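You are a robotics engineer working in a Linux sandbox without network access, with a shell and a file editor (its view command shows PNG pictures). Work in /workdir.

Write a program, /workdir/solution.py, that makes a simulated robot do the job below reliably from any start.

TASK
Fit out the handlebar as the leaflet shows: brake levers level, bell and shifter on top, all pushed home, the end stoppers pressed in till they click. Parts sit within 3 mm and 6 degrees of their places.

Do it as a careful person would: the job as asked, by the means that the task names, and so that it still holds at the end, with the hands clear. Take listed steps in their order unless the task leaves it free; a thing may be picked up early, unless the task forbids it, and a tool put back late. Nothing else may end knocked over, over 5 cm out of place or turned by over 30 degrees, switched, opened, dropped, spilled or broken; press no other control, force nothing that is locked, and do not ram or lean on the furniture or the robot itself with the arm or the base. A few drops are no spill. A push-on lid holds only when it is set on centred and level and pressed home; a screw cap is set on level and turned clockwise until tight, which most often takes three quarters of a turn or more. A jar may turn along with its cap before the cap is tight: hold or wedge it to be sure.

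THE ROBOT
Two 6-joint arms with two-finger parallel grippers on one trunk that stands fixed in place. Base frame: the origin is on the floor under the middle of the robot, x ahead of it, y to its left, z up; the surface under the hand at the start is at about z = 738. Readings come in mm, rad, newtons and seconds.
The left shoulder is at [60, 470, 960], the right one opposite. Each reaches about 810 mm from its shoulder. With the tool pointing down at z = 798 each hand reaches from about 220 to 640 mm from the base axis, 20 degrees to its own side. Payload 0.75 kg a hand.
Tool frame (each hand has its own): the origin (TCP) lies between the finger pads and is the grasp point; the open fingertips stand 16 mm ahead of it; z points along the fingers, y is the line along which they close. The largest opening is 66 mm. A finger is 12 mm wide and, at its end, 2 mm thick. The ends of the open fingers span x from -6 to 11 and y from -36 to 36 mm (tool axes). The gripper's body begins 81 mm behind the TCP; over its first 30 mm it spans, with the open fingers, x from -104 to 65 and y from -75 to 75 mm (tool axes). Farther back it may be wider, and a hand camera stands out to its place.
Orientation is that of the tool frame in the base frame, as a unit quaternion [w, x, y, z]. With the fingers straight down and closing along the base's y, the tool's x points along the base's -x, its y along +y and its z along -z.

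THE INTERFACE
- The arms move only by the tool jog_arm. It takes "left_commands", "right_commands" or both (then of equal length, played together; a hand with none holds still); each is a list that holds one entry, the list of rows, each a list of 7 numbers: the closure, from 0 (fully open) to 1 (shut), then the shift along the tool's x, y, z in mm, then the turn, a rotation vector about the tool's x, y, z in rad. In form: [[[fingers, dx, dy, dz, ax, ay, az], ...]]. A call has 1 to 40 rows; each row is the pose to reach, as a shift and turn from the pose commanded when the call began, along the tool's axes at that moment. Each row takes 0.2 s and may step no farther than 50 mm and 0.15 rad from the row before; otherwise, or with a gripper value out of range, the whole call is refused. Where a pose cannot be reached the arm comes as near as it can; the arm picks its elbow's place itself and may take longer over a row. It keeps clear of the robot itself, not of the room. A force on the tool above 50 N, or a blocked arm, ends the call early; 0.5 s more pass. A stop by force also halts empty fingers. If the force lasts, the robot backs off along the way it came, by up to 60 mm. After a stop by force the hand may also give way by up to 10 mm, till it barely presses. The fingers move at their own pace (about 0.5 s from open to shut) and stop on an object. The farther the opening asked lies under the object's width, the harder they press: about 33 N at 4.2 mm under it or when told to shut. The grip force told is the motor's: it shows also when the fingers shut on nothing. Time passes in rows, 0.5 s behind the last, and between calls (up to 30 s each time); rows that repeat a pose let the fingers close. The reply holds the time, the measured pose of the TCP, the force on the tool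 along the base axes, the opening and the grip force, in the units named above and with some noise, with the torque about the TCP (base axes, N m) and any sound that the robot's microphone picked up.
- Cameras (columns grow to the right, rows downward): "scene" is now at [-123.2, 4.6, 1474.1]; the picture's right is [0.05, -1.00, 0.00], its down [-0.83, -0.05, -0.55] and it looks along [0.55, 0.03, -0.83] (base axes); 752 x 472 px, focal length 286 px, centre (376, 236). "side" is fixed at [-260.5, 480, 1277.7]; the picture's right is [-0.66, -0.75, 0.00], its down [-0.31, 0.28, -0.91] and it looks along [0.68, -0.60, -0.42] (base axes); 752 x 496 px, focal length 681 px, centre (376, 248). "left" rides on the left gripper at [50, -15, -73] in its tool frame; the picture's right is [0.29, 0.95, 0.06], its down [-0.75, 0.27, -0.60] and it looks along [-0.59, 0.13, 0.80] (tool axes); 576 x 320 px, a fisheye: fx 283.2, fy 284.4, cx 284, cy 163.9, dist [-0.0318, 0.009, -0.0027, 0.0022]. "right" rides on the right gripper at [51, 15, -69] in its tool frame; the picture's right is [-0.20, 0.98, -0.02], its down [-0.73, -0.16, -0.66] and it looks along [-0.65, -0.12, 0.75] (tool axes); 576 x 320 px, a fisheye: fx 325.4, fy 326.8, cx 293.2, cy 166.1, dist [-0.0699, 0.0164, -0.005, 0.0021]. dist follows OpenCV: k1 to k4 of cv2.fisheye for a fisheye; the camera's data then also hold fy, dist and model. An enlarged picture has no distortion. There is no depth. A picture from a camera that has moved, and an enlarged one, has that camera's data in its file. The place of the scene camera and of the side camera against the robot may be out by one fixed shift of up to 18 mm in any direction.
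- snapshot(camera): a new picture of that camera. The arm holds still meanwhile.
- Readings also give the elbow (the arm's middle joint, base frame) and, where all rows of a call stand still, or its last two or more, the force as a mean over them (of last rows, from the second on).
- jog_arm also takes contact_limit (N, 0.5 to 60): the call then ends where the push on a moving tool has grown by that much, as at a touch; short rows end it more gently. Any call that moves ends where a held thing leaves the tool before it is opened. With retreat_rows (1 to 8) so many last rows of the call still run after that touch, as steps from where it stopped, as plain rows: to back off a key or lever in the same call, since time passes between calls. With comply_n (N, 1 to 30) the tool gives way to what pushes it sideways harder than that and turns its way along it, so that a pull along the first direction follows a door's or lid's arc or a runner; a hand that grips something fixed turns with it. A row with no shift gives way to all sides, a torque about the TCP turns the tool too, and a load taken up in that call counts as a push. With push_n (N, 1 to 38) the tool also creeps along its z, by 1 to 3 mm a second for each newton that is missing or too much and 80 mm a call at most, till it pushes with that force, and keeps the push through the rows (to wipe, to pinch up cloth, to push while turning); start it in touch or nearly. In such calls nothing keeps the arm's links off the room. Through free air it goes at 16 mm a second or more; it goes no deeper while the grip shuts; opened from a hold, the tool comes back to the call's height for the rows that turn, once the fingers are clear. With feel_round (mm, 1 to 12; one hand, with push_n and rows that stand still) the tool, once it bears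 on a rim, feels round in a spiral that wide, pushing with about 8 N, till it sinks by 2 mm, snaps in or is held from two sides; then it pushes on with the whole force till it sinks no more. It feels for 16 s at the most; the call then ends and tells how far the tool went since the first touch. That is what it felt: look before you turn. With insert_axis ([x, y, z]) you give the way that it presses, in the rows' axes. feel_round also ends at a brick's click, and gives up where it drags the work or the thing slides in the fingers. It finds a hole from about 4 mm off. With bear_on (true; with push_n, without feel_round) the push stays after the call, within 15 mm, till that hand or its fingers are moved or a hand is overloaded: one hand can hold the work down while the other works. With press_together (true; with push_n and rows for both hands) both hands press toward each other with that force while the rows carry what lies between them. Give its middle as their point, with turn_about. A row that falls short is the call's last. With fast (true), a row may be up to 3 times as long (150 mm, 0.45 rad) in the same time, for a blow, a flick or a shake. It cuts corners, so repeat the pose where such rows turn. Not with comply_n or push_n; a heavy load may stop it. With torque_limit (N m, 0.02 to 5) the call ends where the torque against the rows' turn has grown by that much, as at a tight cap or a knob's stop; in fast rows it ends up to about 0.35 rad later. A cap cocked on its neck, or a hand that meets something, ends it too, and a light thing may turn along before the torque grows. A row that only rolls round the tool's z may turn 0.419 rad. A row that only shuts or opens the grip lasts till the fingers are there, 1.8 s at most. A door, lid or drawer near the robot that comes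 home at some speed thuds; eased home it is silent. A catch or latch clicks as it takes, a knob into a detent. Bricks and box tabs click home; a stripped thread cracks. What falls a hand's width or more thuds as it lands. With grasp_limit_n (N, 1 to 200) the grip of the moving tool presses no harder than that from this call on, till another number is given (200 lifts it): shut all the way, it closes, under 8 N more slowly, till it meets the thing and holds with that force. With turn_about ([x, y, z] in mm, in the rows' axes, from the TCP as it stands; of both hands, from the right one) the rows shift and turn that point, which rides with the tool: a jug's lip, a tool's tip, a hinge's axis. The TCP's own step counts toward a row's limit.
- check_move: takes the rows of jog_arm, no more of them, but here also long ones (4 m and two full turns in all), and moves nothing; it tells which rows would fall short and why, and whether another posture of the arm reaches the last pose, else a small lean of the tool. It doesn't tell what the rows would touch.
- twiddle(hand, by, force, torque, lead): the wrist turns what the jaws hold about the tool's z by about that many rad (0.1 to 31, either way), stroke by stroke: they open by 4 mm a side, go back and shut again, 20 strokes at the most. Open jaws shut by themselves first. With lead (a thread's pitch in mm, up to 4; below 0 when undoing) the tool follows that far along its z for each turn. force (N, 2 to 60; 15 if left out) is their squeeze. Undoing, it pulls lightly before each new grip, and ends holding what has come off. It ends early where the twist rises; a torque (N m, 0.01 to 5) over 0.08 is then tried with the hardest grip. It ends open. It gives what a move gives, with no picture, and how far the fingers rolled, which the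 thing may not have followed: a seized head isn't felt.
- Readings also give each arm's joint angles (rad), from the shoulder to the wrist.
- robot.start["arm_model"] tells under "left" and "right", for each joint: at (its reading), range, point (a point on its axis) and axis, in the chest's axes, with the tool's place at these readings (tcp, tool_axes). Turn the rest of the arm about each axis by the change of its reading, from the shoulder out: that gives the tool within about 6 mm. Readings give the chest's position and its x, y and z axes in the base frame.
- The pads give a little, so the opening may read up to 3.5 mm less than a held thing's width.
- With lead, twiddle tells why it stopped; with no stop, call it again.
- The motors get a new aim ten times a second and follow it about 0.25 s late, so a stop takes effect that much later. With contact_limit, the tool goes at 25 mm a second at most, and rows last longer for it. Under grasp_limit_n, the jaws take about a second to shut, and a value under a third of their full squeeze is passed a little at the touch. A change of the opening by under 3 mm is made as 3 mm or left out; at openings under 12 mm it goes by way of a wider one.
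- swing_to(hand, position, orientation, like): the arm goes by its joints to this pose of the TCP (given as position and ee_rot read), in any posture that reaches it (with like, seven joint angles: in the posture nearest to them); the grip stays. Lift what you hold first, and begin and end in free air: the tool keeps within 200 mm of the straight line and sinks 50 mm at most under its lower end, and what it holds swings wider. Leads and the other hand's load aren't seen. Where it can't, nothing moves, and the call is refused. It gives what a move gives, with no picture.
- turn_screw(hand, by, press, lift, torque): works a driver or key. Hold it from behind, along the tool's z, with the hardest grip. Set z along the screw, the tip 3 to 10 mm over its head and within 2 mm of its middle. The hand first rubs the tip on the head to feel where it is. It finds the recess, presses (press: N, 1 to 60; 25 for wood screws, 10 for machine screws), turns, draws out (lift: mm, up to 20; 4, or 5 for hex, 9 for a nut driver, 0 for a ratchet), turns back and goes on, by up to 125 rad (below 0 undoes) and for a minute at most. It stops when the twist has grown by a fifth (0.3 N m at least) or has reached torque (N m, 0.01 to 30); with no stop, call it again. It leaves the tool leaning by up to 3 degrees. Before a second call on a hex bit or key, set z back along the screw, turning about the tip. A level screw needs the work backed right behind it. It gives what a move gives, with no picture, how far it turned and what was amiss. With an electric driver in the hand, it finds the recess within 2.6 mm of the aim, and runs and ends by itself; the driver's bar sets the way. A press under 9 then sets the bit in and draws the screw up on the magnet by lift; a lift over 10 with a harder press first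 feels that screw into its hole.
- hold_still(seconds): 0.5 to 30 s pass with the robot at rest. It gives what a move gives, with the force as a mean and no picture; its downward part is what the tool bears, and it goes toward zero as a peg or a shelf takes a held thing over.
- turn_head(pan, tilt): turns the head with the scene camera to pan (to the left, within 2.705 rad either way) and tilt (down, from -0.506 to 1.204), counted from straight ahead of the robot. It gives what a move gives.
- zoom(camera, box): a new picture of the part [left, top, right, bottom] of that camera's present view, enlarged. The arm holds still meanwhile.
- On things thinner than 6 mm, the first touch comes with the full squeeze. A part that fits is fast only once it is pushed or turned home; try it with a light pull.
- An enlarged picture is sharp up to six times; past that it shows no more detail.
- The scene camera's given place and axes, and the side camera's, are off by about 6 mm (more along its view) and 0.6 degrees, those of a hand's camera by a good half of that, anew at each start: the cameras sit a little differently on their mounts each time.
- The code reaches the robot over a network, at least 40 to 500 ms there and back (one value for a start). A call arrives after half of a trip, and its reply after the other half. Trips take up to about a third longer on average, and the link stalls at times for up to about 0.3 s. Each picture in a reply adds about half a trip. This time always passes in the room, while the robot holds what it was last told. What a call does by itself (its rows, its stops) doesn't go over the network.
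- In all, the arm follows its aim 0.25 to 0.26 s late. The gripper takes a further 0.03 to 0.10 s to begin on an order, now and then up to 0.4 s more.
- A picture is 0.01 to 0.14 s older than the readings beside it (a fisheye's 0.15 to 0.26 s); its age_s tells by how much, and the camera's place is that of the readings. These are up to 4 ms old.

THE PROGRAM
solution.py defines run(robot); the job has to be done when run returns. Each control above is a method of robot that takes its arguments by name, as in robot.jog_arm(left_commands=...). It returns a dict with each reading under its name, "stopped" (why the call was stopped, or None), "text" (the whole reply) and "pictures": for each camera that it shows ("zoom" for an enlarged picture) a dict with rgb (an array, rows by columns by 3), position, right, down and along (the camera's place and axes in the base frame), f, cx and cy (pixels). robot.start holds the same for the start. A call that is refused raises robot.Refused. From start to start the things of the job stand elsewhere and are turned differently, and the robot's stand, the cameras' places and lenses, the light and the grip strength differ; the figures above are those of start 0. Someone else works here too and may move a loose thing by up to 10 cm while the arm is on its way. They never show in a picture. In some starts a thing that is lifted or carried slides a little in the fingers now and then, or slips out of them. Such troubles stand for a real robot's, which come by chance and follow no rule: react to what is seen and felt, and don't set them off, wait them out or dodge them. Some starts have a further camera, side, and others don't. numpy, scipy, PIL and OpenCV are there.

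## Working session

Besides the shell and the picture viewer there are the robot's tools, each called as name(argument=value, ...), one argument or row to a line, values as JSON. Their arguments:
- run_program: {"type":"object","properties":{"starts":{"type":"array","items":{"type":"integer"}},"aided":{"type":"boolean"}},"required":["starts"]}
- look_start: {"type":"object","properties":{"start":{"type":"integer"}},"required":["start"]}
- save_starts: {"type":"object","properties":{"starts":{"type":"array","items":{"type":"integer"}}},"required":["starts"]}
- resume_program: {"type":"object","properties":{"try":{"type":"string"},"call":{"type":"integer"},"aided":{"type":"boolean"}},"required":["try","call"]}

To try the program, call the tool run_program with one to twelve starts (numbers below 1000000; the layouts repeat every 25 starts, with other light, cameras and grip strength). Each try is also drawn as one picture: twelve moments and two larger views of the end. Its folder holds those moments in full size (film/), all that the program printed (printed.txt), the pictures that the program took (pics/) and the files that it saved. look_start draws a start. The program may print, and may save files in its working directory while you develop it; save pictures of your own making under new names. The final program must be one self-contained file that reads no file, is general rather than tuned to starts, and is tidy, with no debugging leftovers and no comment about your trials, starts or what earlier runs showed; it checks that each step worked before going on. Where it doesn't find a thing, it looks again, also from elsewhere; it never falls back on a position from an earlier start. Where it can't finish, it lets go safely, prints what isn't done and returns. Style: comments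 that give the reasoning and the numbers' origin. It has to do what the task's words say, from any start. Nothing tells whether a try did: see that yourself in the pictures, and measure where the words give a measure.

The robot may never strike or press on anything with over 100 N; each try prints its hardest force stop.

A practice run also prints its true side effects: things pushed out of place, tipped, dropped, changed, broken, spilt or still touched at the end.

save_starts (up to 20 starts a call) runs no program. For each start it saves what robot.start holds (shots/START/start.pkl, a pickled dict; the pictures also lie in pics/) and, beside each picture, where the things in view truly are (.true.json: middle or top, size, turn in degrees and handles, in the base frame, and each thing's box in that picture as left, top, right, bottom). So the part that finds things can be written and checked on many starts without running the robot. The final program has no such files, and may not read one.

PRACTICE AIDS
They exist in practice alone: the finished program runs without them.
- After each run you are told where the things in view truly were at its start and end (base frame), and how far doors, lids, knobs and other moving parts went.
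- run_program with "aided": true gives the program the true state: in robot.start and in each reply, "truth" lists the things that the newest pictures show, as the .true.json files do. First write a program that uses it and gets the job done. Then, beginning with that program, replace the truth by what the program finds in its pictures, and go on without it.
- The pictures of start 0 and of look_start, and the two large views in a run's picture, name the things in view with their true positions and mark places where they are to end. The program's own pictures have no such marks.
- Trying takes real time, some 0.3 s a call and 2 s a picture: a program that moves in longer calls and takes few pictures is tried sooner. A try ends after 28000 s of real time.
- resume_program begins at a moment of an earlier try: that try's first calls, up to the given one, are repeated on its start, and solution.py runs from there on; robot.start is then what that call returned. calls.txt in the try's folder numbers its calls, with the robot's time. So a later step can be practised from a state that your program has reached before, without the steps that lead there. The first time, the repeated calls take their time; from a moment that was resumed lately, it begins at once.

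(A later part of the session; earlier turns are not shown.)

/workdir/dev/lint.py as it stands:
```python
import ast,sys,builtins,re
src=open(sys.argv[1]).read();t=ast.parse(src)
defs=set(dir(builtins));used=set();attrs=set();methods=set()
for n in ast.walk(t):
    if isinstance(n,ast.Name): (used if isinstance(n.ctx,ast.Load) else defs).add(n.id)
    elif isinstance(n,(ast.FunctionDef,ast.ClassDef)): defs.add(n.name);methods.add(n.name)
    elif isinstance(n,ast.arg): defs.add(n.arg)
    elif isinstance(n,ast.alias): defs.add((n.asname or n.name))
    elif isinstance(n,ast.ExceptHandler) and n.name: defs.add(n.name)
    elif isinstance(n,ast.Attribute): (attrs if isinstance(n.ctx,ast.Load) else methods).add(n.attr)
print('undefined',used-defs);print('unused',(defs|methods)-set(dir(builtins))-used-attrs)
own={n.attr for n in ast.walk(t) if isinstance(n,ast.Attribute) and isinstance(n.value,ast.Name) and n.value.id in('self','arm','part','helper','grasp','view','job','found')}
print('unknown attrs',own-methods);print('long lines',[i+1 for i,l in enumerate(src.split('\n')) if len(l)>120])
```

```bash
cd /workdir && cat src/f_part.py; cat src/a_geom.py
```

```text
# ------------------------------------------------------------------- parts

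def sided(pose, side):
    """A pose on the left half, or its mirror image for side -1."""
    mirror = np.diag([1, side, 1, 1])
    return mirror @ pose @ mirror


def leaning(back, out=0.0, spin=0.0):
    """A left hand that points down with its camera outboard, spun, then leant outboard and back."""
    down = frame(axes=np.transpose([Y, X, -Z]))
    return turn(-back * DEG * Y) @ turn(-out * DEG * X) @ turn(spin * DEG * Z) @ down


def on_bar(side, y, back=0.0):
    """The pose on the bar's axis y from its middle, rolled back by so many degrees."""
    return frame(BAR + side * y * Y) @ turn(-back * DEG * Y)


def roll(pose):
    """By how many degrees a pose is rolled back about the bar."""
    return np.arctan2(pose[2, 0], pose[0, 0]) / DEG


class Grasp:
    """The hand's pose in a part's frame, the width of what it pinches, and how far it opens before.

    Its cost counts against the joints' ease, which runs from 0 to 1, when a grasp is chosen.
    """

    def __init__(self, pose, width, opening, cost=0.0):
        self.pose, self.width, self.opening, self.cost = pose, width, opening, cost
        self.off_axis = length(pose[[0, 2], 3]) > BAR_RADIUS


class Part:
    """A part of the kit. Its pose is in the board's frame, in the hand's or, on the bar, in the stand's.

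    cradle is the pose that the board's blocks give it, and so where to look for it first. front is
    how far it reaches inward from its origin, home the origin's final place along the bar.
    With the grasps it can be mounted; the handles serve only to lay it right.
    """

    def __init__(self, kind, side, skins, cradle, front, home, grasps, handles):
        self.kind, self.side, self.front, self.home = kind, side, front, home
        self.name = f"{'left' if side > 0 else 'right'} {kind}"
        self.skins = skins if side > 0 else mirrored(skins)
        self.shape = Shape(self.skins)
        self.centre = self.shape.cloud.mean(0)
        self.pose = self.cradle = sided(cradle, side)
        self.grasps, self.handles = ([Grasp(sided(g.pose, side), g.width, g.opening, g.cost) for g in some]
                                     for some in (grasps, handles))
        self.round = kind in ('collar', 'grip', 'stopper')
        self.latches = kind not in ('collar', 'grip')
        # The turns that leave it looking the same; collars and grips are also alike at both ends.
        self.twins = [turn(spin * DEG * Y) @ turn(flip * np.pi * Z)
                      for spin in range(0, 360 if self.round else 1, 10) for flip in range(2 - self.latches)]
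        self.holder = self.grasp = None
        self.threaded = self.mounted = self.lost = self.sought = False
        self.back = 0

    def place(self, arm):
        """The pose in the stand's frame, as far as that arm knows it."""
        if self.holder:
            return self.holder.hand() @ self.pose
        return self.pose if self.threaded else arm.board() @ self.pose

    def middle(self, arm):
        return apply(self.place(arm), self.centre)

    def leave(self, latched=False):
        """Notes that the hand no longer holds it."""
        arm = self.holder
        self.pose = self.on_axis(latched and self.home) if self.threaded else inv(arm.board()) @ self.place(arm)
        self.holder = None

    def seat(self):
        return on_bar(self.side, self.home)

    def hand_for(self, y):
        """Where the hand has to be for the held part to sit on the bar at y."""
        return on_bar(self.side, y, self.back) @ inv(self.pose)

    def along(self):
        return self.side * self.place(self.holder)[1, 3]

    def on_axis(self, y=None):
        """The held part's pose once the bar has drawn it onto its axis, at y if that is known.

        Pinched off the axis, it pivots between the fingers; within some 6 mm of it, it just shifts.
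        """
        place, pinch = self.place(self.holder), self.holder.hand()[:3, 3]
        was, now = (pinch - place[:3, 3]) * [1, 0, 1], (pinch - BAR) * [1, 0, 1]
        pivot = 0 if self.round else np.cross(now, was)[1] / (was @ now + 6 ** 2)
        return on_bar(self.side, y or self.along(), roll(place) + pivot / DEG)

    def may_hang(self, place):
        """Whether that place is on the free stretch of the bar."""
        return length((place[:3, 3] - BAR)[[0, 2]]) < 5 and self.home - 3 < abs(place[1, 3]) < BAR_END + self.front

    def askew(self):
        """By how many degrees it is rolled off its seat."""
        return 0 if self.round else abs(roll(self.on_axis() if self.holder else self.pose))

    def grounded(self, pose, x, y):
        """That pose, shifted so that the part's middle is over x, y and its lowest point on the ground."""
        middle = apply(pose, self.centre)
        lowest = apply(pose, self.shape.points)[:, 2].min()
        return shift(x - middle[0], y - middle[1], ground(np.array([x, y])) - lowest) @ pose

    def lying(self, x, y):
        """All ways in which it may lie or lean there: a lever face up or down, other parts anyhow."""
        if self.kind == 'lever':
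            tilts = [turn(pitch * DEG * Y) @ turn((face + cant) * DEG * X)
                     for face, cant, pitch in product((0, 180), (-16, 0, 16), (-5, 12, 28))]
        else:
            tilts = [turn(cant * X) @ turn(spin * Y) for cant in np.radians(np.linspace(-90, 90, 9))
                     for spin in np.linspace(0, 2 * np.pi, 1 if self.round else 1 + int(14 * np.cos(cant)), False)]
        # It is raised by half of what a cradle would raise it.
        return [shift(z=5) @ self.grounded(turn(yaw * DEG * Z) @ tilt, x, y)
                for tilt in tilts for yaw in range(0, 360, 8 if self.shape.radius > 55 else 20)]


def leaflet_order():
    """The parts in the order of the leaflet's steps. Their homes add up from the bar's shoulder.

    Grasps lean back, which saves reach. Those on the collar and the stopper also lean outboard,
    which keeps the tapered fingers off the part before.
    """
    def across(y, depth, opening, *leans):
        """Across a ring, with the fingertips depth past its axis."""
        return [Grasp(shift(y=y) @ leaning(back, out) @ shift(z=depth), 32, opening) for back, out in leans]

    def over_top(width, opening):
        """On the dome or dial, closing along the bar, so that a finger pushes it and not friction."""
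        return [Grasp(shift(z=28) @ turn(-spin * DEG * Z) @ leaning(back, 0, 90) @ shift(z=7), width, opening)
                for spin, back in ((0, 30), (0, 40), (15, 40), (15, 48), (15, 55))]

    def all_round(body, width, stride=15):
        """From every side across a body that is round about its z; deep grasps hold better."""
        return [Grasp(body @ turn(spin * DEG * Z) @ turn(lean * DEG * Y) @ shift(z=depth), width, width + 12, cost)
                for spin in range(0, 360, stride) for lean in np.arange(0, 360, 7.5)
                for depth, cost in ((6, 0), (2.5, 0.25))]

    hoop = turn(np.pi / 2 * X)
    # A lever's second grasp, between ring and hinge, pushes harder than the one across its ring,
    # but it has only 2 mm of room and takes 6 cm more reach.
    by_body = [Grasp(shift(26.5, 0, 4) @ leaning(back, 0, 90), 18.5, 32, back / 20) for back in (35, 40)]
    lever = (lever_skins(), frame((-36.7, 165.6, 30.3), rot(np.radians([18.5, 22.5, 0]))), 9, 94.2,
             across(3, 4, 38, (50, 0), (50, 10), (50, -8), (50, 20)) + by_body,
             all_round(hoop, 32) + all_round(shift(23), 19, 180))
    bell = (bell_skins(), shift(-45, 70, 21.7), 8, 111.2, over_top(45, 62),
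            all_round(shift(z=27), 45) + all_round(hoop, 32))
    shifter = (shifter_skins(), shift(-45, 70, 21.7), 8, 111.2, over_top(34.5, 50),
               all_round(shift(z=26), 34.5) + all_round(hoop, 32))
    collar = ([ring(9.85)], shift(-120, 120, 26.6), 5, 124.7, across(8, 8, 46, (0, 31)), all_round(hoop, 32))
    grip = (grip_skins(), shift(-120, 225, 26.6), 54, 183.3, across(-10, 8, 48, (0, 10), (0, 0)), all_round(hoop, 32))
    stopper = (stopper_skins(), shift(-120, 49, 26.5), 18, 238.1, across(8.5, 7, 46, (0, 25)),
               all_round(shift(y=3.5) @ hoop, 32) + all_round(shift(y=-10) @ hoop, 17.5))
    return [Part(kind, side, *figures) for kind, figures, sides in (
        ('lever', lever, (1, -1)), ('bell', bell, (1,)), ('shifter', shifter, (-1,)),
        ('collar', collar, (1, -1)), ('grip', grip, (1, -1)), ('stopper', stopper, (1, -1))) for side in sides]
"""Fits out a handlebar as its leaflet shows: levers, bell, shifter, collars, grips, end stoppers.

The rings clear the bar by 0.3 mm, while the arms' readings are off by millimetres and degrees,
so everything is steered by sight. The outlines of the kit's shapes are fitted to the edges in the
pictures: the head finds the kit roughly, then each hand's camera learns how its arm errs, and
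measures each part on the board, in the fingers and on the bar.

The force readings are mostly joint friction, so a push is made by winding up the joints' springs,
while the other hand holds the loose stand. A part counts as mounted when it is seen in its place
with the hand off it and, if it has a catch, was heard to snap in. After a step that fails, the
part is laid down or sought, and then mounted afresh.

Poses are 4 by 4 matrices; lengths are in mm and forces in N.
"""
import re
from contextlib import suppress
from itertools import product

import cv2
import numpy as np
from numpy.linalg import inv
from scipy.spatial import cKDTree
from scipy.spatial.transform import Rotation

X, Y, Z = np.eye(3)
DEG = np.pi / 180


# ---------------------------------------------------------------- geometry

def rot(vector):
    return cv2.Rodrigues(np.asarray(vector, float))[0]


def rotvec(matrix):
    return Rotation.from_matrix(matrix[:3, :3]).as_rotvec()


def frame(position=(0, 0, 0), axes=np.eye(3)):
    pose = np.eye(4)
    pose[:3, :3], pose[:3, 3] = axes, position
    return pose


def shift(x=0.0, y=0.0, z=0.0):
    return frame((x, y, z))


def turn(vector):
    return frame(axes=rot(vector))


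def apply(pose, points):
    return np.asarray(points, float) @ pose[:3, :3].T + pose[:3, 3]


def step(six):
    """The screw motion that shifts by six[:3] while it turns by six[3:]."""
    return frame(rot(six[3:] / 2) @ six[:3], rot(six[3:]))


def unstep(pose):
    turned = rotvec(pose)
    return np.r_[rot(-turned / 2) @ pose[:3, 3], turned]


def length(vectors):
    return np.linalg.norm(vectors, axis=-1)


def unit(vectors):
    return vectors / np.maximum(length(vectors), 1e-12)[..., None]
```

```bash
cd /workdir && cat src/[a-h]*.py > solution.py && python dev/lint.py solution.py; wc -l solution.py; grep -n -i "start [0-9]\|trial\|tried\|debug\|open(\|pickle\|truth\|earlier" solution.py; cat src/b_mesh.py src/c_kit.py src/d_fit.py
```

```text
undefined set()
unused {'__init__', '_'}
unknown attrs {'append'}
long lines []
1623 solution.py
436:    # A round body fits at any angle, so the best fit is also tried turned.
803:        def trial(mm):
809:        found, doubt = trial(slid)
812:            far, widened = trial(8)


# ------------------------------------------------------------------ shapes
# A skin is a grid of points, rings by corners, closed round each ring.

def lathe(centre, axis, profile, corners=40):
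    """Skin of a turned body; the profile runs (place along the axis, radius) up its outside."""
    axis = unit(np.asarray(axis, float))
    across = unit(np.cross(axis, X if abs(axis[0]) < 0.9 else Z))
    angle = np.arange(corners) * 2 * np.pi / corners
    spokes = np.outer(np.cos(angle), across) + np.outer(np.sin(angle), np.cross(axis, across))
    return np.array([centre + along * axis + radius * spokes for along, radius in profile])


def rod(centre, axis, start, end, radius, corners=24):
    return lathe(centre, axis, [(start, 0), (start, radius), (end, radius), (end, 0)], corners)


def block(low, high, rounding):
    """Skin of a box with rounded edges: a ball whose eight octants are drawn apart."""
    low, high = np.add(low, rounding), np.subtract(high, rounding)
    quarter = np.linspace(0, np.pi / 2, 5)
    posts = [(high[0], high[1]), (low[0], high[1]), (low[0], low[1]), (high[0], low[1])]
    rings = [[(x + rounding * np.cos(up) * np.cos(a + k * np.pi / 2),
               y + rounding * np.cos(up) * np.sin(a + k * np.pi / 2), z + rounding * np.sin(up))
              for k, (x, y) in enumerate(posts) for a in quarter]
             for z, ups in ((low[2], quarter - np.pi / 2), (high[2], quarter)) for up in ups]
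    return capped(rings)


def capped(rings):
    rings = np.asarray(rings, float)
    ends = np.broadcast_to(rings[[0, -1]].mean(1, keepdims=True), (2,) + rings.shape[1:])
    return np.concatenate([ends[:1], rings, ends[1:]])


def blade(path, half_width, half_height):
    """Skin of an oval rod bent along a path in the x-y plane."""
    path = np.c_[path, np.zeros(len(path))]
    runs = unit(np.diff(path, axis=0))
    ways = unit(np.r_[runs[:1], runs] + np.r_[runs, runs[-1:]])
    angle = np.arange(20) * np.pi / 10
    return capped([point + np.outer(np.cos(angle), half_width * np.cross(Z, way))
                   + np.outer(np.sin(angle), half_height * Z) for point, way in zip(path, ways)])


def mirrored(skins):
    return [skin[:, ::-1] * [1, -1, 1] for skin in skins]


def strewn(quads):
    """Points all over these faces, one to 5 square mm."""
    area = np.cumsum(length(np.cross(quads[:, 2] - quads[:, 0], quads[:, 3] - quads[:, 1])) / 2)
    a, b, c, d = quads[np.searchsorted(area, np.arange(0, area[-1], 5))].transpose(1, 0, 2)
    u, v = np.random.default_rng(0).random((2, len(a), 1))
    return (1 - v) * (a + u * (b - a)) + v * (d + u * (c - d))


class Shape:
    """Skins joined into one rigid thing, with what is needed to draw its outline from anywhere."""

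    def __init__(self, skins):
        points, quads, edges, sides, owner = [], [], [], [], []
        for number, skin in enumerate(skins):
            rings, corners = skin.shape[:2]
            at = sum(map(len, points)) + np.arange(rings * corners).reshape(rings, corners)
            face = sum(map(len, quads)) + np.arange((rings - 1) * corners).reshape(-1, corners)
            onward = np.roll(at, -1, 1)
            points.append(skin.reshape(-1, 3))
            quads.append(np.stack([at[:-1], onward[:-1], onward[1:], at[1:]], -1).reshape(-1, 4))
            for ends, faces in (((at[1:-1], onward[1:-1]), (face[:-1], face[1:])),
                                ((at[:-1], at[1:]), (np.roll(face, 1, 1), face))):
                edges.append(np.stack(ends, -1).reshape(-1, 2))
                sides.append(np.stack(faces, -1).reshape(-1, 2))
                owner.append(np.full(len(edges[-1]), number))
        self.points, self.quads = np.concatenate(points), np.concatenate(quads)
        self.middle = (self.points.min(0) + self.points.max(0)) / 2
        self.radius = length(self.points - self.middle).max()
        corner = self.points[self.quads]
        self.normals = unit(np.cross(corner[:, 2] - corner[:, 0], corner[:, 3] - corner[:, 1]))
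        self.levels = np.sum(self.normals * corner.mean(1), 1)
        self.cloud = strewn(corner)
        edges, sides = np.concatenate(edges), np.concatenate(sides)
        real = (length(self.normals[sides]).min(1) > 0.5) & (
            length(np.diff(self.points[edges], axis=1)[:, 0]) > 1e-3)
        self.edges, self.sides, self.owner = edges[real], sides[real], np.concatenate(owner)[real]
        # A fold of over 35 degrees shows as a step in the shading.
        self.sharp = np.prod(self.normals[self.sides], axis=1).sum(1) < np.cos(35 * DEG)

    def facing(self, pose):
        """Which faces are turned to the camera; pose is the shape's in the camera's frame."""
        return self.normals @ inv(pose)[:3, 3] > self.levels + 1e-9

    def hides(self, pose, points, slack):
        """Which of these points (camera frame) lie more than slack behind the shape."""
        hidden = np.zeros(len(points), bool)
        near = np.flatnonzero(length(np.cross(unit(points), apply(pose, self.middle))) < 1.1 * self.radius)
        if not len(near):
            return hidden
        points, front = points[near], self.facing(pose)
        corner = apply(pose, self.points)[self.quads[front]]
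        normal = self.normals[front] @ pose[:3, :3].T
        ahead = corner[..., 2].min(1) > 1
        flat = corner[..., :2] / np.maximum(corner[..., 2:], 1)
        low = np.where(ahead[:, None], flat.min(1), -np.inf).astype(np.float32)
        high = np.where(ahead[:, None], flat.max(1), np.inf).astype(np.float32)
        u, v = (points[:, :2] / points[:, 2:]).astype(np.float32).T[..., None]
        ray, face = np.nonzero((u > low[:, 0]) & (u < high[:, 0]) & (v > low[:, 1]) & (v < high[:, 1]))
        walls = np.cross(corner, np.roll(corner, -1, 1))
        inside = (np.einsum('nkj,nj->nk', walls[face], points[ray]) <= 1e-9).all(1)
        ray, face = ray[inside], face[inside]
        reach = np.sum(normal * corner.mean(1), 1)[face] / np.minimum(
            np.sum(normal[face] * unit(points[ray]), 1), -1e-9)
        hidden[near[ray[reach < length(points[ray]) - slack]]] = True
        return hidden


# --------------------------------------------------------------------- kit
# The kit, measured in pictures. It comes a few percent larger or smaller as a whole, so it is
# given in its own millimetres, in which the board is 310 by 620. The kit's frame lies in the
# middle of the board's top, x away from the robot, y to the left. A part's frame lies in the
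# middle of its ring (the stopper's under its head), turned as it sits on the bar's left half.

USUAL_SIZE = 0.96                       # true mm to one of the kit's, till the hands have measured it
ORIGIN = np.zeros(3)
BAR = np.array([95.3, 0, 125.8])        # the middle of the bar's axis
BAR_END, BAR_SHOULDER, BAR_RADIUS = 238.4, 85.1, 11.1


def ring(width):
    """A clamp ring; its bore has a chamfer of 1 mm, which is all that leads it onto the bar."""
    half = [(0, 11.42), (1 - width / 2, 11.42), (-width / 2, 12.4), (-width / 2, 15.45)]
    return lathe(ORIGIN, Y, half + [(-along, radius) for along, radius in half[::-1]])


def stand_skins():
    """Base plate, post, stem, clamp and the two halves of the bar."""
    tube = [(22, 15.9), (44, 15.9), (BAR_SHOULDER, 13.25), (BAR_SHOULDER, BAR_RADIUS), (150, BAR_RADIUS),
            (200, BAR_RADIUS), (BAR_END - 1.35, BAR_RADIUS), (BAR_END, 10.3), (BAR_END, 9.25), (150, 9.25)]
    post = [(14.4, 22), (29.7, 22), (29.7, 14.3), (105.8, 14.3), (105.8, 19.4), (145, 19.4), (145, 16),
            (149.2, 16), (149.2, 0)]
    return [block((10, -119.7, 0), (140, 119.7, 14.4), 1.5), lathe(40.1 * X, Z, post),
            block((52, -14, 111.8), (83, 14, 139.8), 3), rod(BAR, Y, -22, 22, 20.5, 40),
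            lathe(BAR, Y, tube), lathe(BAR, -Y, tube)]


def cradle_skins():
    """The blocks on the board in which the parts lie ready; rails are (x, half gap, y from, y to, top)."""
    rails = [(-120, 10, 181, 269, 15), (-120, 10, 112, 127, 15), (-120, 10, 50, 57, 15), (-120, 6, 35, 46, 20),
             (-40, 10, 160, 177, 15)]
    left = [block((x + offset, y0, 0), (x + offset + 4, y1, top), 0.2)
            for x, gap, y0, y1, top in rails for offset in (-gap - 4, gap)]
    left += [block((-59, 58, 0), (-30, 82, 5), 0.2), block((13, 231, 0), (28, 249, 20), 0.2)]
    return left + mirrored(left)


def ground(points):
    """The height of the board, or beside it of the table, under each point."""
    return np.where((abs(points[..., :2]) < (155, 310)).all(-1), 0, -12.4)


def lever_skins():
    """Ring, body, hinge, cable adjuster and blade."""
    return [ring(17.9), block((13.5, -8.5, -7.8), (49.5, 8.5, 7.8), 2),
            block((30.5, 5.6, -7.7), (53.6, 21.7, 7.7), 3),
            lathe(41 * X, Y, [(-30, 0), (-30, 5), (-21, 5), (-21, 3), (-8.5, 3)], 20),
            blade([(44, 18.6), (60.2, 33.9), (60, 86.5), (68.8, 104.6)], 2.5, 6)]


def footed_ring():
    return [ring(15.8), block((-11, -8.4, -22), (11, 8.4, -13.5), 1)]


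def bell_skins():
    dome = [(20.9, 0), (20.9, 22.45), (27.6, 22.45), (35.6, 19.3), (41.3, 10.8), (44.1, 3), (44.1, 0)]
    return footed_ring() + [lathe(ORIGIN, Z, dome), block((-31, -4, 17), (-8, 4, 20.5), 1)]


def shifter_skins():
    dial = [(19.1, 0), (19.1, 17), (32.4, 17), (33.45, 16.55), (33.9, 15.5), (33.9, 0)]
    return footed_ring() + [lathe(ORIGIN, Z, dial), block((-39.9, -5.9, 23.3), (-12, 5.9, 30.8), 2.5)]


def grip_skins():
    half = [(0, 11.6), (-54.1, 11.6), (-54.1, 15.2), (-51.9, 15.6), (-17, 15.6)]
    return [lathe(ORIGIN, Y, half + [(-along, radius) for along, radius in half[::-1]])]


def stopper_skins():
    barbs = [(crest + along, radius) for crest in (-15, -10, -5) for along, radius in ((0, 8.8), (2.5, 8.45))]
    head = [(0, 8.45), (0, 15.5), (7.05, 15.5), (9.6, 9.3), (9.7, 0)]
    return [lathe(ORIGIN, Y, [(-18, 0), (-18, 7.35)] + barbs + head)]


def finger_skins(sections):
    """One shut finger in true mm and tool axes, from sections (z, x from, x to, y from, y to)."""
    return [capped([[(x1, y1, z), (x0, y1, z), (x0, y0, z), (x1, y0, z)] for z, x0, x1, y0, y1 in sections])]


BOARD = block((-155, -310, -0.6), (155, 310, 0), 0.25)
CRADLES = Shape(cradle_skins())
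# The fingers, as the hand's own camera shows them.
FINGER_TIP = [(-26, -17.8, 14.9, 3.95, 20), (16, -3.2, 7, 0, 0.1)]
FINGER_ROOT = [(-81, -24, 20, 8, 28), (-56, -29, 26, 6.5, 27), (-44, -25, 28, 5.4, 26), (-35, -21.5, 26, 4.6, 25),
               (-30, -19.7, 17.5, 4.1, 23)]
FINGERS = {1: Shape(finger_skins(FINGER_ROOT + FINGER_TIP)),
           -1: Shape(mirrored(finger_skins(FINGER_ROOT + FINGER_TIP)))}
# The room that the whole hand takes, in the same terms: body, camera, fingers.
HAND = np.array([(-78, -110, 72, -99, 60), (-77, -30, 72, -99, 30), (-57, -30, 72, -99, 30), (-56, -29, 27, 6, 26),
                 (-26, -17, 14, 4, 20), (14.5, -2.5, 6.3, 0, 0)])


# ----------------------------------------------------- fitting to pictures

# A fit's score is the share of its outline that lies on edges. Chance gives up to a third; a true
# fit gives a half even where dark parts lie before a dark ground.
GOOD_FIT, FAIR_FIT, POOR_FIT = 0.62, 0.5, 0.38


class View:
    """An enlarged, and so undistorted, picture with its colour gradients."""

    def __init__(self, picture, scale=1.0):
        self.picture = picture
        self.rgb = cv2.resize(picture['rgb'], None, fx=scale, fy=scale, interpolation=cv2.INTER_AREA)
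        self.f = scale * picture['f']
        self.centre = scale * np.array([picture['cx'], picture['cy']]) - 0.5
        self.size = np.array(self.rgb.shape[1::-1])
        # The root evens out the contrast of edges in dark and in bright parts.
        self.tone = cv2.GaussianBlur(16 * np.sqrt(self.rgb.astype(np.float32) + 8), (0, 0), 0.9)
        self.slopes = [cv2.Sobel(self.tone, cv2.CV_32F, 1 - k, k, scale=1 / 8) for k in (0, 1)]

    def project(self, points):
        return self.centre + self.f * points[..., :2] / np.maximum(points[..., 2:], 1e-3)

    def shows(self, pixels, margin=3):
        return ((pixels > margin) & (pixels < self.size - 1 - margin)).all(-1)

    def contrast(self, pixels, normals):
        """Strength of an edge square to each normal, at its row of pixels; none if over 34 degrees askew."""
        nu, nv = normals.T.astype(np.float32)[..., None, None]
        tangents = normals[:, None, ::-1] * [-1, 1]
        du, dv = (sum(cv2.remap(slope, (pixels + k * tangents).astype(np.float32), None, cv2.INTER_LINEAR)
                      for k in (-1.5, 0, 1.5)) / 3 for slope in self.slopes)
        return np.maximum(length(du * nu + dv * nv) - 1.5 * length(dv * nu - du * nv), 0)


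class Outline:
    """Evenly spaced points on those edges of a shape that a view should show."""

    def __init__(self, view, shape, pose, screens=(), spacing=5.0):
        self.view = view
        front = shape.facing(pose)[shape.sides]
        rim = front[:, 0] != front[:, 1]
        chosen = np.flatnonzero(rim | (shape.sharp & front[:, 0]))
        ends = apply(pose, shape.points)[shape.edges[chosen]]
        span = view.f * length(np.diff(unit(ends), axis=1)[:, 0]) / spacing
        total = np.cumsum(span)
        marks = np.arange(0.5, total[-1])
        index = np.searchsorted(total, marks)
        share = 1 - (total[index] - marks) / span[index]
        edge = chosen[index]
        first, second = shape.points[shape.edges[edge]].transpose(1, 0, 2)
        points = first + share[:, None] * (second - first)
        seen = apply(pose, points)
        keep = np.flatnonzero((seen[:, 2] > 10) & view.shows(view.project(seen)))
        keep = keep[~shape.hides(pose, seen[keep], 0.4)]
        for screen, place in screens:
            keep = keep[~screen.hides(place, seen[keep], 0.4)]
        self.edge, self.share, self.points = edge[keep], share[keep], points[keep]
        self.rim, self.owner = rim[self.edge], shape.owner[self.edge]
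        # The plane through the lens and an edge gives the edge's normal in the picture.
        plane = np.cross(seen[keep], (second - first)[keep] @ pose[:3, :3].T)
        outward = shape.normals[shape.sides[self.edge]].sum(1) @ pose[:3, :3].T
        self.normals = unit(plane[:, :2] * np.where(np.sum(plane * outward, 1) < 0, -1, 1)[:, None])
        self.pixels = view.project(seen[keep])
        self.weight = np.where(self.rim, 1.0, 0.5)

    def stands_out(self):
        """Whether the colour changes across most of the rim by more than it does across wood grain."""
        inner, outer = (cv2.remap(self.view.tone, (self.pixels + k * self.normals)[None].astype(np.float32), None,
                                  cv2.INTER_LINEAR)[0] for k in (-3, 3))
        return np.sum(self.rim & (length(inner - outer) > 17)) > 0.72 * self.rim.sum()

    def search(self, reach):
        """Notes, along each point's normal, the strongest few edges within reach pixels."""
        steps = np.arange(-reach - 1, reach + 2.0)
        strength = self.view.contrast(self.pixels[:, None] + steps[:, None] * self.normals[:, None],
                                      self.normals)
        before, here, after = strength[:, :-2], strength[:, 1:-1], strength[:, 2:]
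        peak = np.where((here > before) & (here >= after), here, 0)
        place = steps[1:-1] + 0.5 * (after - before) / np.maximum(2 * here - before - after, 1e-6)
        best = np.argsort(-peak, axis=1)[:, :4]
        peak = np.take_along_axis(peak, best, 1)
        self.offsets = np.where(peak > 0, np.take_along_axis(place, best, 1), 1e3)
        # Grain gives slopes of about 1; a real edge has several times that.
        self.belief = peak ** 2 / (peak ** 2 + 2.5 ** 2) * np.sqrt(peak / (peak[:, :1] + 1e-6))

    def match(self, pose, blur):
        """Each point's miss in pixels, and the trust in it."""
        moved = np.sum((self.view.project(apply(pose, self.points)) - self.pixels) * self.normals, 1)
        misses = self.offsets - moved[:, None]
        odds = self.belief * np.exp(-0.5 * np.minimum((misses / blur) ** 2, 60))
        return np.sum(odds * misses, 1) / (odds.sum(1) + 1e-12), odds.max(1)

    def slopes(self, pose):
        """By how many pixels a step of the pose moves each point along its normal."""
        seen = apply(pose, self.points)
        pull = np.c_[self.normals, -np.sum(self.normals * seen[:, :2], 1) / seen[:, 2]]
        pull = (pull * (self.view.f / seen[:, 2:])) @ pose[:3, :3]
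        return np.c_[pull, np.cross(self.points, pull)]


class Fit:
    """A fitted pose, its scatter, and the share and number of outline points that lie on edges."""

    def __init__(self, pose, scatter, score=0.0, count=0):
        self.pose, self.scatter, self.score, self.count = pose, scatter, score, count
        # By chance alone up to a third of the points lie on edges. Going by the count beyond that, and
        # not by the share, a fit gains nothing by hiding a faint part of the shape.
        self.merit = count * (1 - 0.33 / max(score, 0.01))


def scatter_of(mm, degrees):
    """Covariance of a pose that is unsure by so much along and about its three axes."""
    return np.diag(np.r_[np.ones(3) * mm, np.ones(3) * degrees * DEG] ** 2)


def fit(view, shape, prior, scatter, screens=(), start=None, blurs=(6, 3, 1.5, 1)):
    """Moves a shape (poses in the camera's frame) till its outline lies on the view's edges.

    scatter tells how far it may be off the prior. Edges attract from blur pixels away, less at
    each stage; screens are other shapes, with their poses, that may hide some of it.
    """
    pose = prior if start is None else start
    stiffness = inv(scatter)
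    for blur in blurs:
        outline = Outline(view, shape, pose, screens, 4 + blur)
        if len(outline.points) < 8:
            return Fit(prior, scatter)
        outline.search(int(2.5 * blur + 2))
        for _ in range(7):
            (miss, trust), slope = outline.match(pose, blur), outline.slopes(pose)
            # Neighbouring points err alike, so each counts for a quarter of a measurement.
            weighted = slope.T * (outline.weight * trust / (trust + 0.2) / (2 * blur) ** 2)
            information = weighted @ slope + stiffness
            pull = weighted @ miss + stiffness @ unstep(inv(pose) @ prior)
            pose = pose @ step(np.linalg.solve(information, pull))
    return Fit(pose, inv(information), np.average(trust, weights=outline.weight), outline.weight @ trust)


def best_fit(view, shape, prior, scatter, screens=()):
    """The best of several fits, the more the less sure the prior is: one may catch wrong edges."""
    outline = Outline(view, shape, prior, screens, 10)
    if len(outline.points) < 8:
        return Fit(prior, scatter)
    slope = outline.slopes(prior)
    # One fit catches edges from about 4 pixels away, so it covers some 15 square pixels of the doubt.
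    tries = int(min(2 + np.mean(np.sum(slope @ scatter * slope, 1)) / 15, 24))
    draws = np.random.default_rng(0).normal(size=(tries, 6)) @ np.linalg.cholesky(scatter).T
    best = fit(view, shape, prior, scatter, screens, prior, (4, 2))
    for draw in draws:
        best = max(best, fit(view, shape, prior, scatter, screens, prior @ step(draw), (10, 5, 2)), key=merit)
    # A round body fits at any angle, so the best fit is also tried turned.
    for draw in draws[:12]:
        best = max(best, fit(view, shape, prior, scatter, screens, best.pose @ turn(1.5 * draw[3:]), (6, 2)), key=merit)
    return fit(view, shape, prior, scatter, screens, best.pose, (2, 1.3, 1))


def merit(found):
    return found.merit


def sweep(view, camera, shape, poses, reach, most=4):
    """Shifts each pose over a level grid, reach mm each way, and gives the likeliest places."""
    found = []
    for pose in poses:
        seen = inv(camera) @ pose
        outline = Outline(view, shape, seen, (), 2.5)
        if len(outline.points) < 8:
            continue
        some = slice(None, None, 1 + len(outline.points) // 200)
        steps = np.arange(-reach, reach, 1.5 * length(seen[:3, 3]) / view.f)
        shifts = np.stack(np.meshgrid(steps, steps, 0), -1).reshape(-1, 3)
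        pixels = view.project(apply(seen, outline.points[some])[:, None] + shifts @ camera[:3, :3])
        strength = view.contrast(pixels, outline.normals[some])
        votes = np.average(strength / (strength + 4), 0, outline.weight[some])
        # Grain alone gets a fifth of the votes, and a longer outline is less likely to match by chance.
        found.append(((votes.max() - 0.2) * np.sqrt(outline.weight.sum()), frame(shifts[votes.argmax()]) @ pose))
    return [pose for _, pose in sorted(found, key=lambda vote: -vote[0])[:most]]


def recognise(view, camera, shape, poses, screens):
    """The best fit within 33 mm of these poses; the sweep is made where the shape is 45 pixels across."""
    seen = apply(inv(camera) @ poses[0], shape.middle)
    coarse = View(view.picture, min(1, 22 / min(shape.radius, 50) * length(seen) / view.f))
    guesses = [inv(camera) @ guess for guess in sweep(coarse, camera, shape, poses, 33, 50)]
    blur = 1.5 * view.f / coarse.f
    rough = [fit(view, shape, guess, scatter_of(6, 12), screens, None, (blur, blur / 2, 1.5)) for guess in guesses]
    fine = [best_fit(view, shape, found.pose, scatter_of(3, 8), screens) for found in sorted(rough, key=merit)[-4:]]
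    return max((found for found in fine if found.score and Outline(view, shape, found.pose, screens).stands_out()),
               key=merit, default=Fit(np.eye(4), np.eye(6)))


def blots(view, camera, known):
    """Where, about 15 mm over the board, something small that is not known is darker than the wood."""
    def square(mm):
        return np.ones((int(mm * view.f / length(camera[:3, 3])) | 1,) * 2)

    # No part is over 55 mm thick, so closing by that much leaves the bare wood to compare with.
    dark = 1 - ((view.rgb + 20.0) / (cv2.morphologyEx(view.rgb, cv2.MORPH_CLOSE, square(55)) + 20.0)).min(2)
    explained = np.zeros(dark.shape, np.uint8)
    pixels = view.project(apply(inv(camera), known))
    columns, rows = pixels[view.shows(pixels)].round().astype(int).T
    explained[rows, columns] = 1
    # A shadow darkens the wood by up to 30 percent, a part by over half in at least one colour.
    dark = np.clip(4 * dark - 1.2, 0, 1) * (1 - cv2.dilate(explained, square(9)))
    # What is thinner than a collar is a cradle's shadow or an edge.
    dark = cv2.morphologyEx(dark, cv2.MORPH_OPEN, square(4))
    dark = cv2.GaussianBlur(dark, square(70).shape, 0)
    rows, columns = np.nonzero((dark == cv2.dilate(dark, square(40))) & (dark > 0.2))
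    rays = np.c_[np.c_[columns, rows] - view.centre, np.full(len(rows), view.f)] @ camera[:3, :3].T
    return camera[:3, 3] + rays * (15 - camera[2, 3]) / np.minimum(rays[:, 2:], -1)
```

```bash
cd /workdir && sed -i 's/def trial(mm)/def fit_within(mm)/; s/= trial(slid)/= fit_within(slid)/; s/= trial(8)/= fit_within(8)/' src/e_arm.py && cat src/[a-h]*.py > solution.py && python dev/lint.py solution.py && python -c "import solution" && grep -n "fit_within" solution.py && md5sum solution.py && ls runs | tail -3
```

```text
undefined set()
unused {'_', '__init__'}
unknown attrs {'append'}
long lines []
803:        def fit_within(mm):
809:        found, doubt = fit_within(slid)
812:            far, widened = fit_within(8)
6aff3b5d7789b475790e98be4ba67b60  solution.py
044_start66
044_start67
044_start93
```

run_program(
  starts=[75,77,79,82,84,98,99,118,120,121,122,135],
  aided=false,
)

```text
start 75: the simulator could not run this start; take another

start 77: the simulator could not run this start; take another

start 79: the simulator could not run this start; take another

start 82: the simulator could not run this start; take another

start 84: the simulator could not run this start; take another

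start 98: the simulator could not run this start; take another

start 99: the simulator could not run this start; take another

start 118: the simulator could not run this start; take another

start 120: the simulator could not run this start; take another

start 121: the simulator could not run this start; take another

start 122: the simulator could not run this start; take another

start 135: the simulator could not run this start; take another
```

```bash
cd /workdir && ls -lt runs | head -8; df -h /workdir /tmp | cat; du -sh runs shots 2>/dev/null; free -g | head -2
```

```text
total 572
drwxr-xr-x 4 agent agent 4096 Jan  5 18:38 045_start75
drwxr-xr-x 4 agent agent 4096 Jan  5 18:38 045_start79
drwxr-xr-x 4 agent agent 4096 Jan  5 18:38 045_start99
drwxr-xr-x 4 agent agent 4096 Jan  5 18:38 045_start77
drwxr-xr-x 4 agent agent 4096 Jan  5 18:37 045_start120
drwxr-xr-x 4 agent agent 4096 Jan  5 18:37 045_start122
drwxr-xr-x 4 agent agent 4096 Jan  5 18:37 045_start84
Filesystem      Size  Used Avail Use% Mounted on
/dev/vda        252G   14G   68G  17% /
/dev/vda        252G   14G   68G  17% /
9.7G	runs
119M	shots
               total        used        free      shared  buff/cache   available
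Mem:               3           0           3           0           0           3
```

run_program(
  starts=[100],
  aided=false,
)

```text
start 100: the program ran to its end; ended at 919 s after 435 calls; force stops 0; side effects: none; picture: runs/046_start100/film.png
truly, at the start (base frame, mm): grip collar middle [338.0, 81.0, 775.0], turned -2.0 degrees; handlebar grip middle [341.0, 184.0, 775.0], turned 178.0 degrees; grip collar middle [331.0, -154.0, 775.0], turned -2.0 degrees; handlebar grip middle [329.0, -256.0, 775.0], turned 178.0 degrees; brake lever middle [449.0, 158.0, 780.0], turned 3.0 degrees; bicycle bell middle [406.0, 30.0, 782.0], turned -2.0 degrees; bar end stopper middle [336.0, 8.0, 775.0], turned -2.0 degrees; brake lever middle [438.0, -237.0, 780.0], turned -6.0 degrees; thumb shifter middle [382.0, -126.0, 777.0], turned -14.0 degrees; bar end stopper middle [333.0, -81.0, 775.0], turned -1.0 degrees; handlebar stand middle [525.0, -41.0, 824.0], turned -92.0 degrees; handlebar board middle [452.0, -39.0, 754.0], turned -92.0 degrees
truly, at the end (base frame, mm): grip collar middle [548.0, 80.0, 872.0], turned -1.0 degrees; handlebar grip middle [549.0, 138.0, 872.0], turned 179.0 degrees; grip collar middle [544.0, -164.0, 872.0], turned -1.0 degrees; handlebar grip middle [543.0, -221.0, 872.0], turned 179.0 degrees; brake lever middle [576.0, 86.0, 872.0], turned -1.0 degrees; bicycle bell middle [544.0, 68.0, 883.0], turned -1.0 degrees; bar end stopper middle [550.0, 187.0, 872.0], turned -1.0 degrees; brake lever middle [572.0, -170.0, 872.0], turned -1.0 degrees; thumb shifter middle [533.0, -151.0, 879.0], turned -1.0 degrees; bar end stopper middle [542.0, -271.0, 872.0], turned -1.0 degrees; yellow cycling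 jersey middle [537.0, -546.0, 773.0], its own corners (two of the hem, then the upper outer ends) [[560.0, -606.0, 740.0], [514.0, -555.0, 739.0], [551.0, -440.0, 740.0], [577.0, -522.0, 739.0]], the middle of its top edge [559.0, -530.0, 815.0], 17% lying open
The handlebar is fitted out.
```

View /workdir/runs/046_start100/film.png

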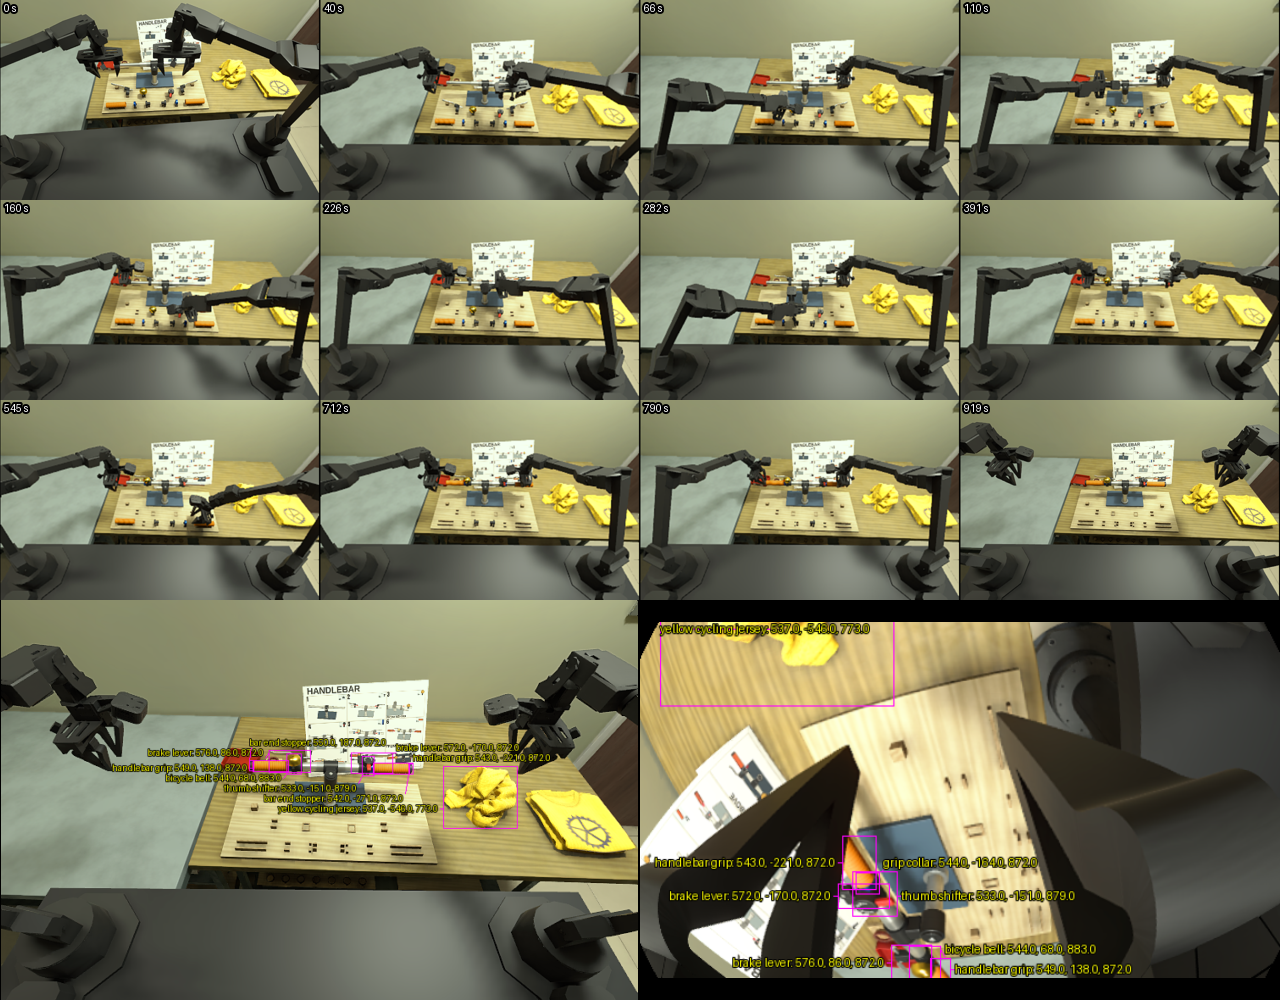

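```bash
cd /workdir && for d in runs/045_*; do echo "$d: $(ls $d | tr '\n' ' ') pics $(ls $d/pics 2>/dev/null | wc -l) calls $(wc -l < $d/calls.txt 2>/dev/null)"; done; ls runs/046_start100; grep -o "heard[^\"']*" runs/046_start100/calls.txt | sort | uniq -c; head -3 runs/046_start100/calls.txt | cut -c1-200
```

```text
runs/045_start120: pics printed.txt solution.py  pics 34 calls 
runs/045_start121: pics printed.txt solution.py  pics 38 calls 
runs/045_start122: pics printed.txt solution.py  pics 34 calls 
runs/045_start75: pics printed.txt solution.py  pics 16 calls 
runs/045_start77: pics printed.txt solution.py  pics 22 calls 
runs/045_start79: pics printed.txt solution.py  pics 16 calls 
runs/045_start84: pics printed.txt solution.py  pics 38 calls 
runs/045_start99: pics printed.txt solution.py  pics 20 calls 
calls.txt
film
film.png
pics
printed.txt
solution.py
1 3.3 s swing_to
2 6.1 s swing_to
3 7.5 s turn_headbash: runs/045_start120/calls.txt: No such file or directory
bash: runs/045_start121/calls.txt: No such file or directory
bash: runs/045_start122/calls.txt: No such file or directory
bash: runs/045_start75/calls.txt: No such file or directory
bash: runs/045_start77/calls.txt: No such file or directory
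bash: runs/045_start79/calls.txt: No such file or directory
bash: runs/045_start84/calls.txt: No such file or directory
bash: runs/045_start99/calls.txt: No such file or directory
```

```bash
cd /workdir && for d in runs/045_*; do echo "$d: $(wc -c < $d/printed.txt) bytes: $(head -c 300 $d/printed.txt)"; done; ls -la --time-style=full-iso runs/045_start84/pics | tail -4; uptime; dmesg 2>/dev/null | tail -5
```

```text
runs/045_start120: 0 bytes: 
runs/045_start121: 0 bytes: 
runs/045_start122: 0 bytes: 
runs/045_start75: 0 bytes: 
runs/045_start77: 0 bytes: 
runs/045_start79: 0 bytes: 
runs/045_start84: 0 bytes: 
runs/045_start99: 0 bytes: 
-rw-r--r-- 1 agent agent    193 1970-01-01 00:00:00.000000000 +0000 048_zoom.json
-rw-r--r-- 1 agent agent 379876 1970-01-01 00:00:00.000000000 +0000 048_zoom.png
-rw-r--r-- 1 agent agent    195 1970-01-01 00:00:00.000000000 +0000 050_zoom.json
-rw-r--r-- 1 agent agent 378799 1970-01-01 00:00:00.000000000 +0000 050_zoom.png
 19:06:45 up 18:06,  0 users,  load average: 0.02, 0.10, 0.14
```

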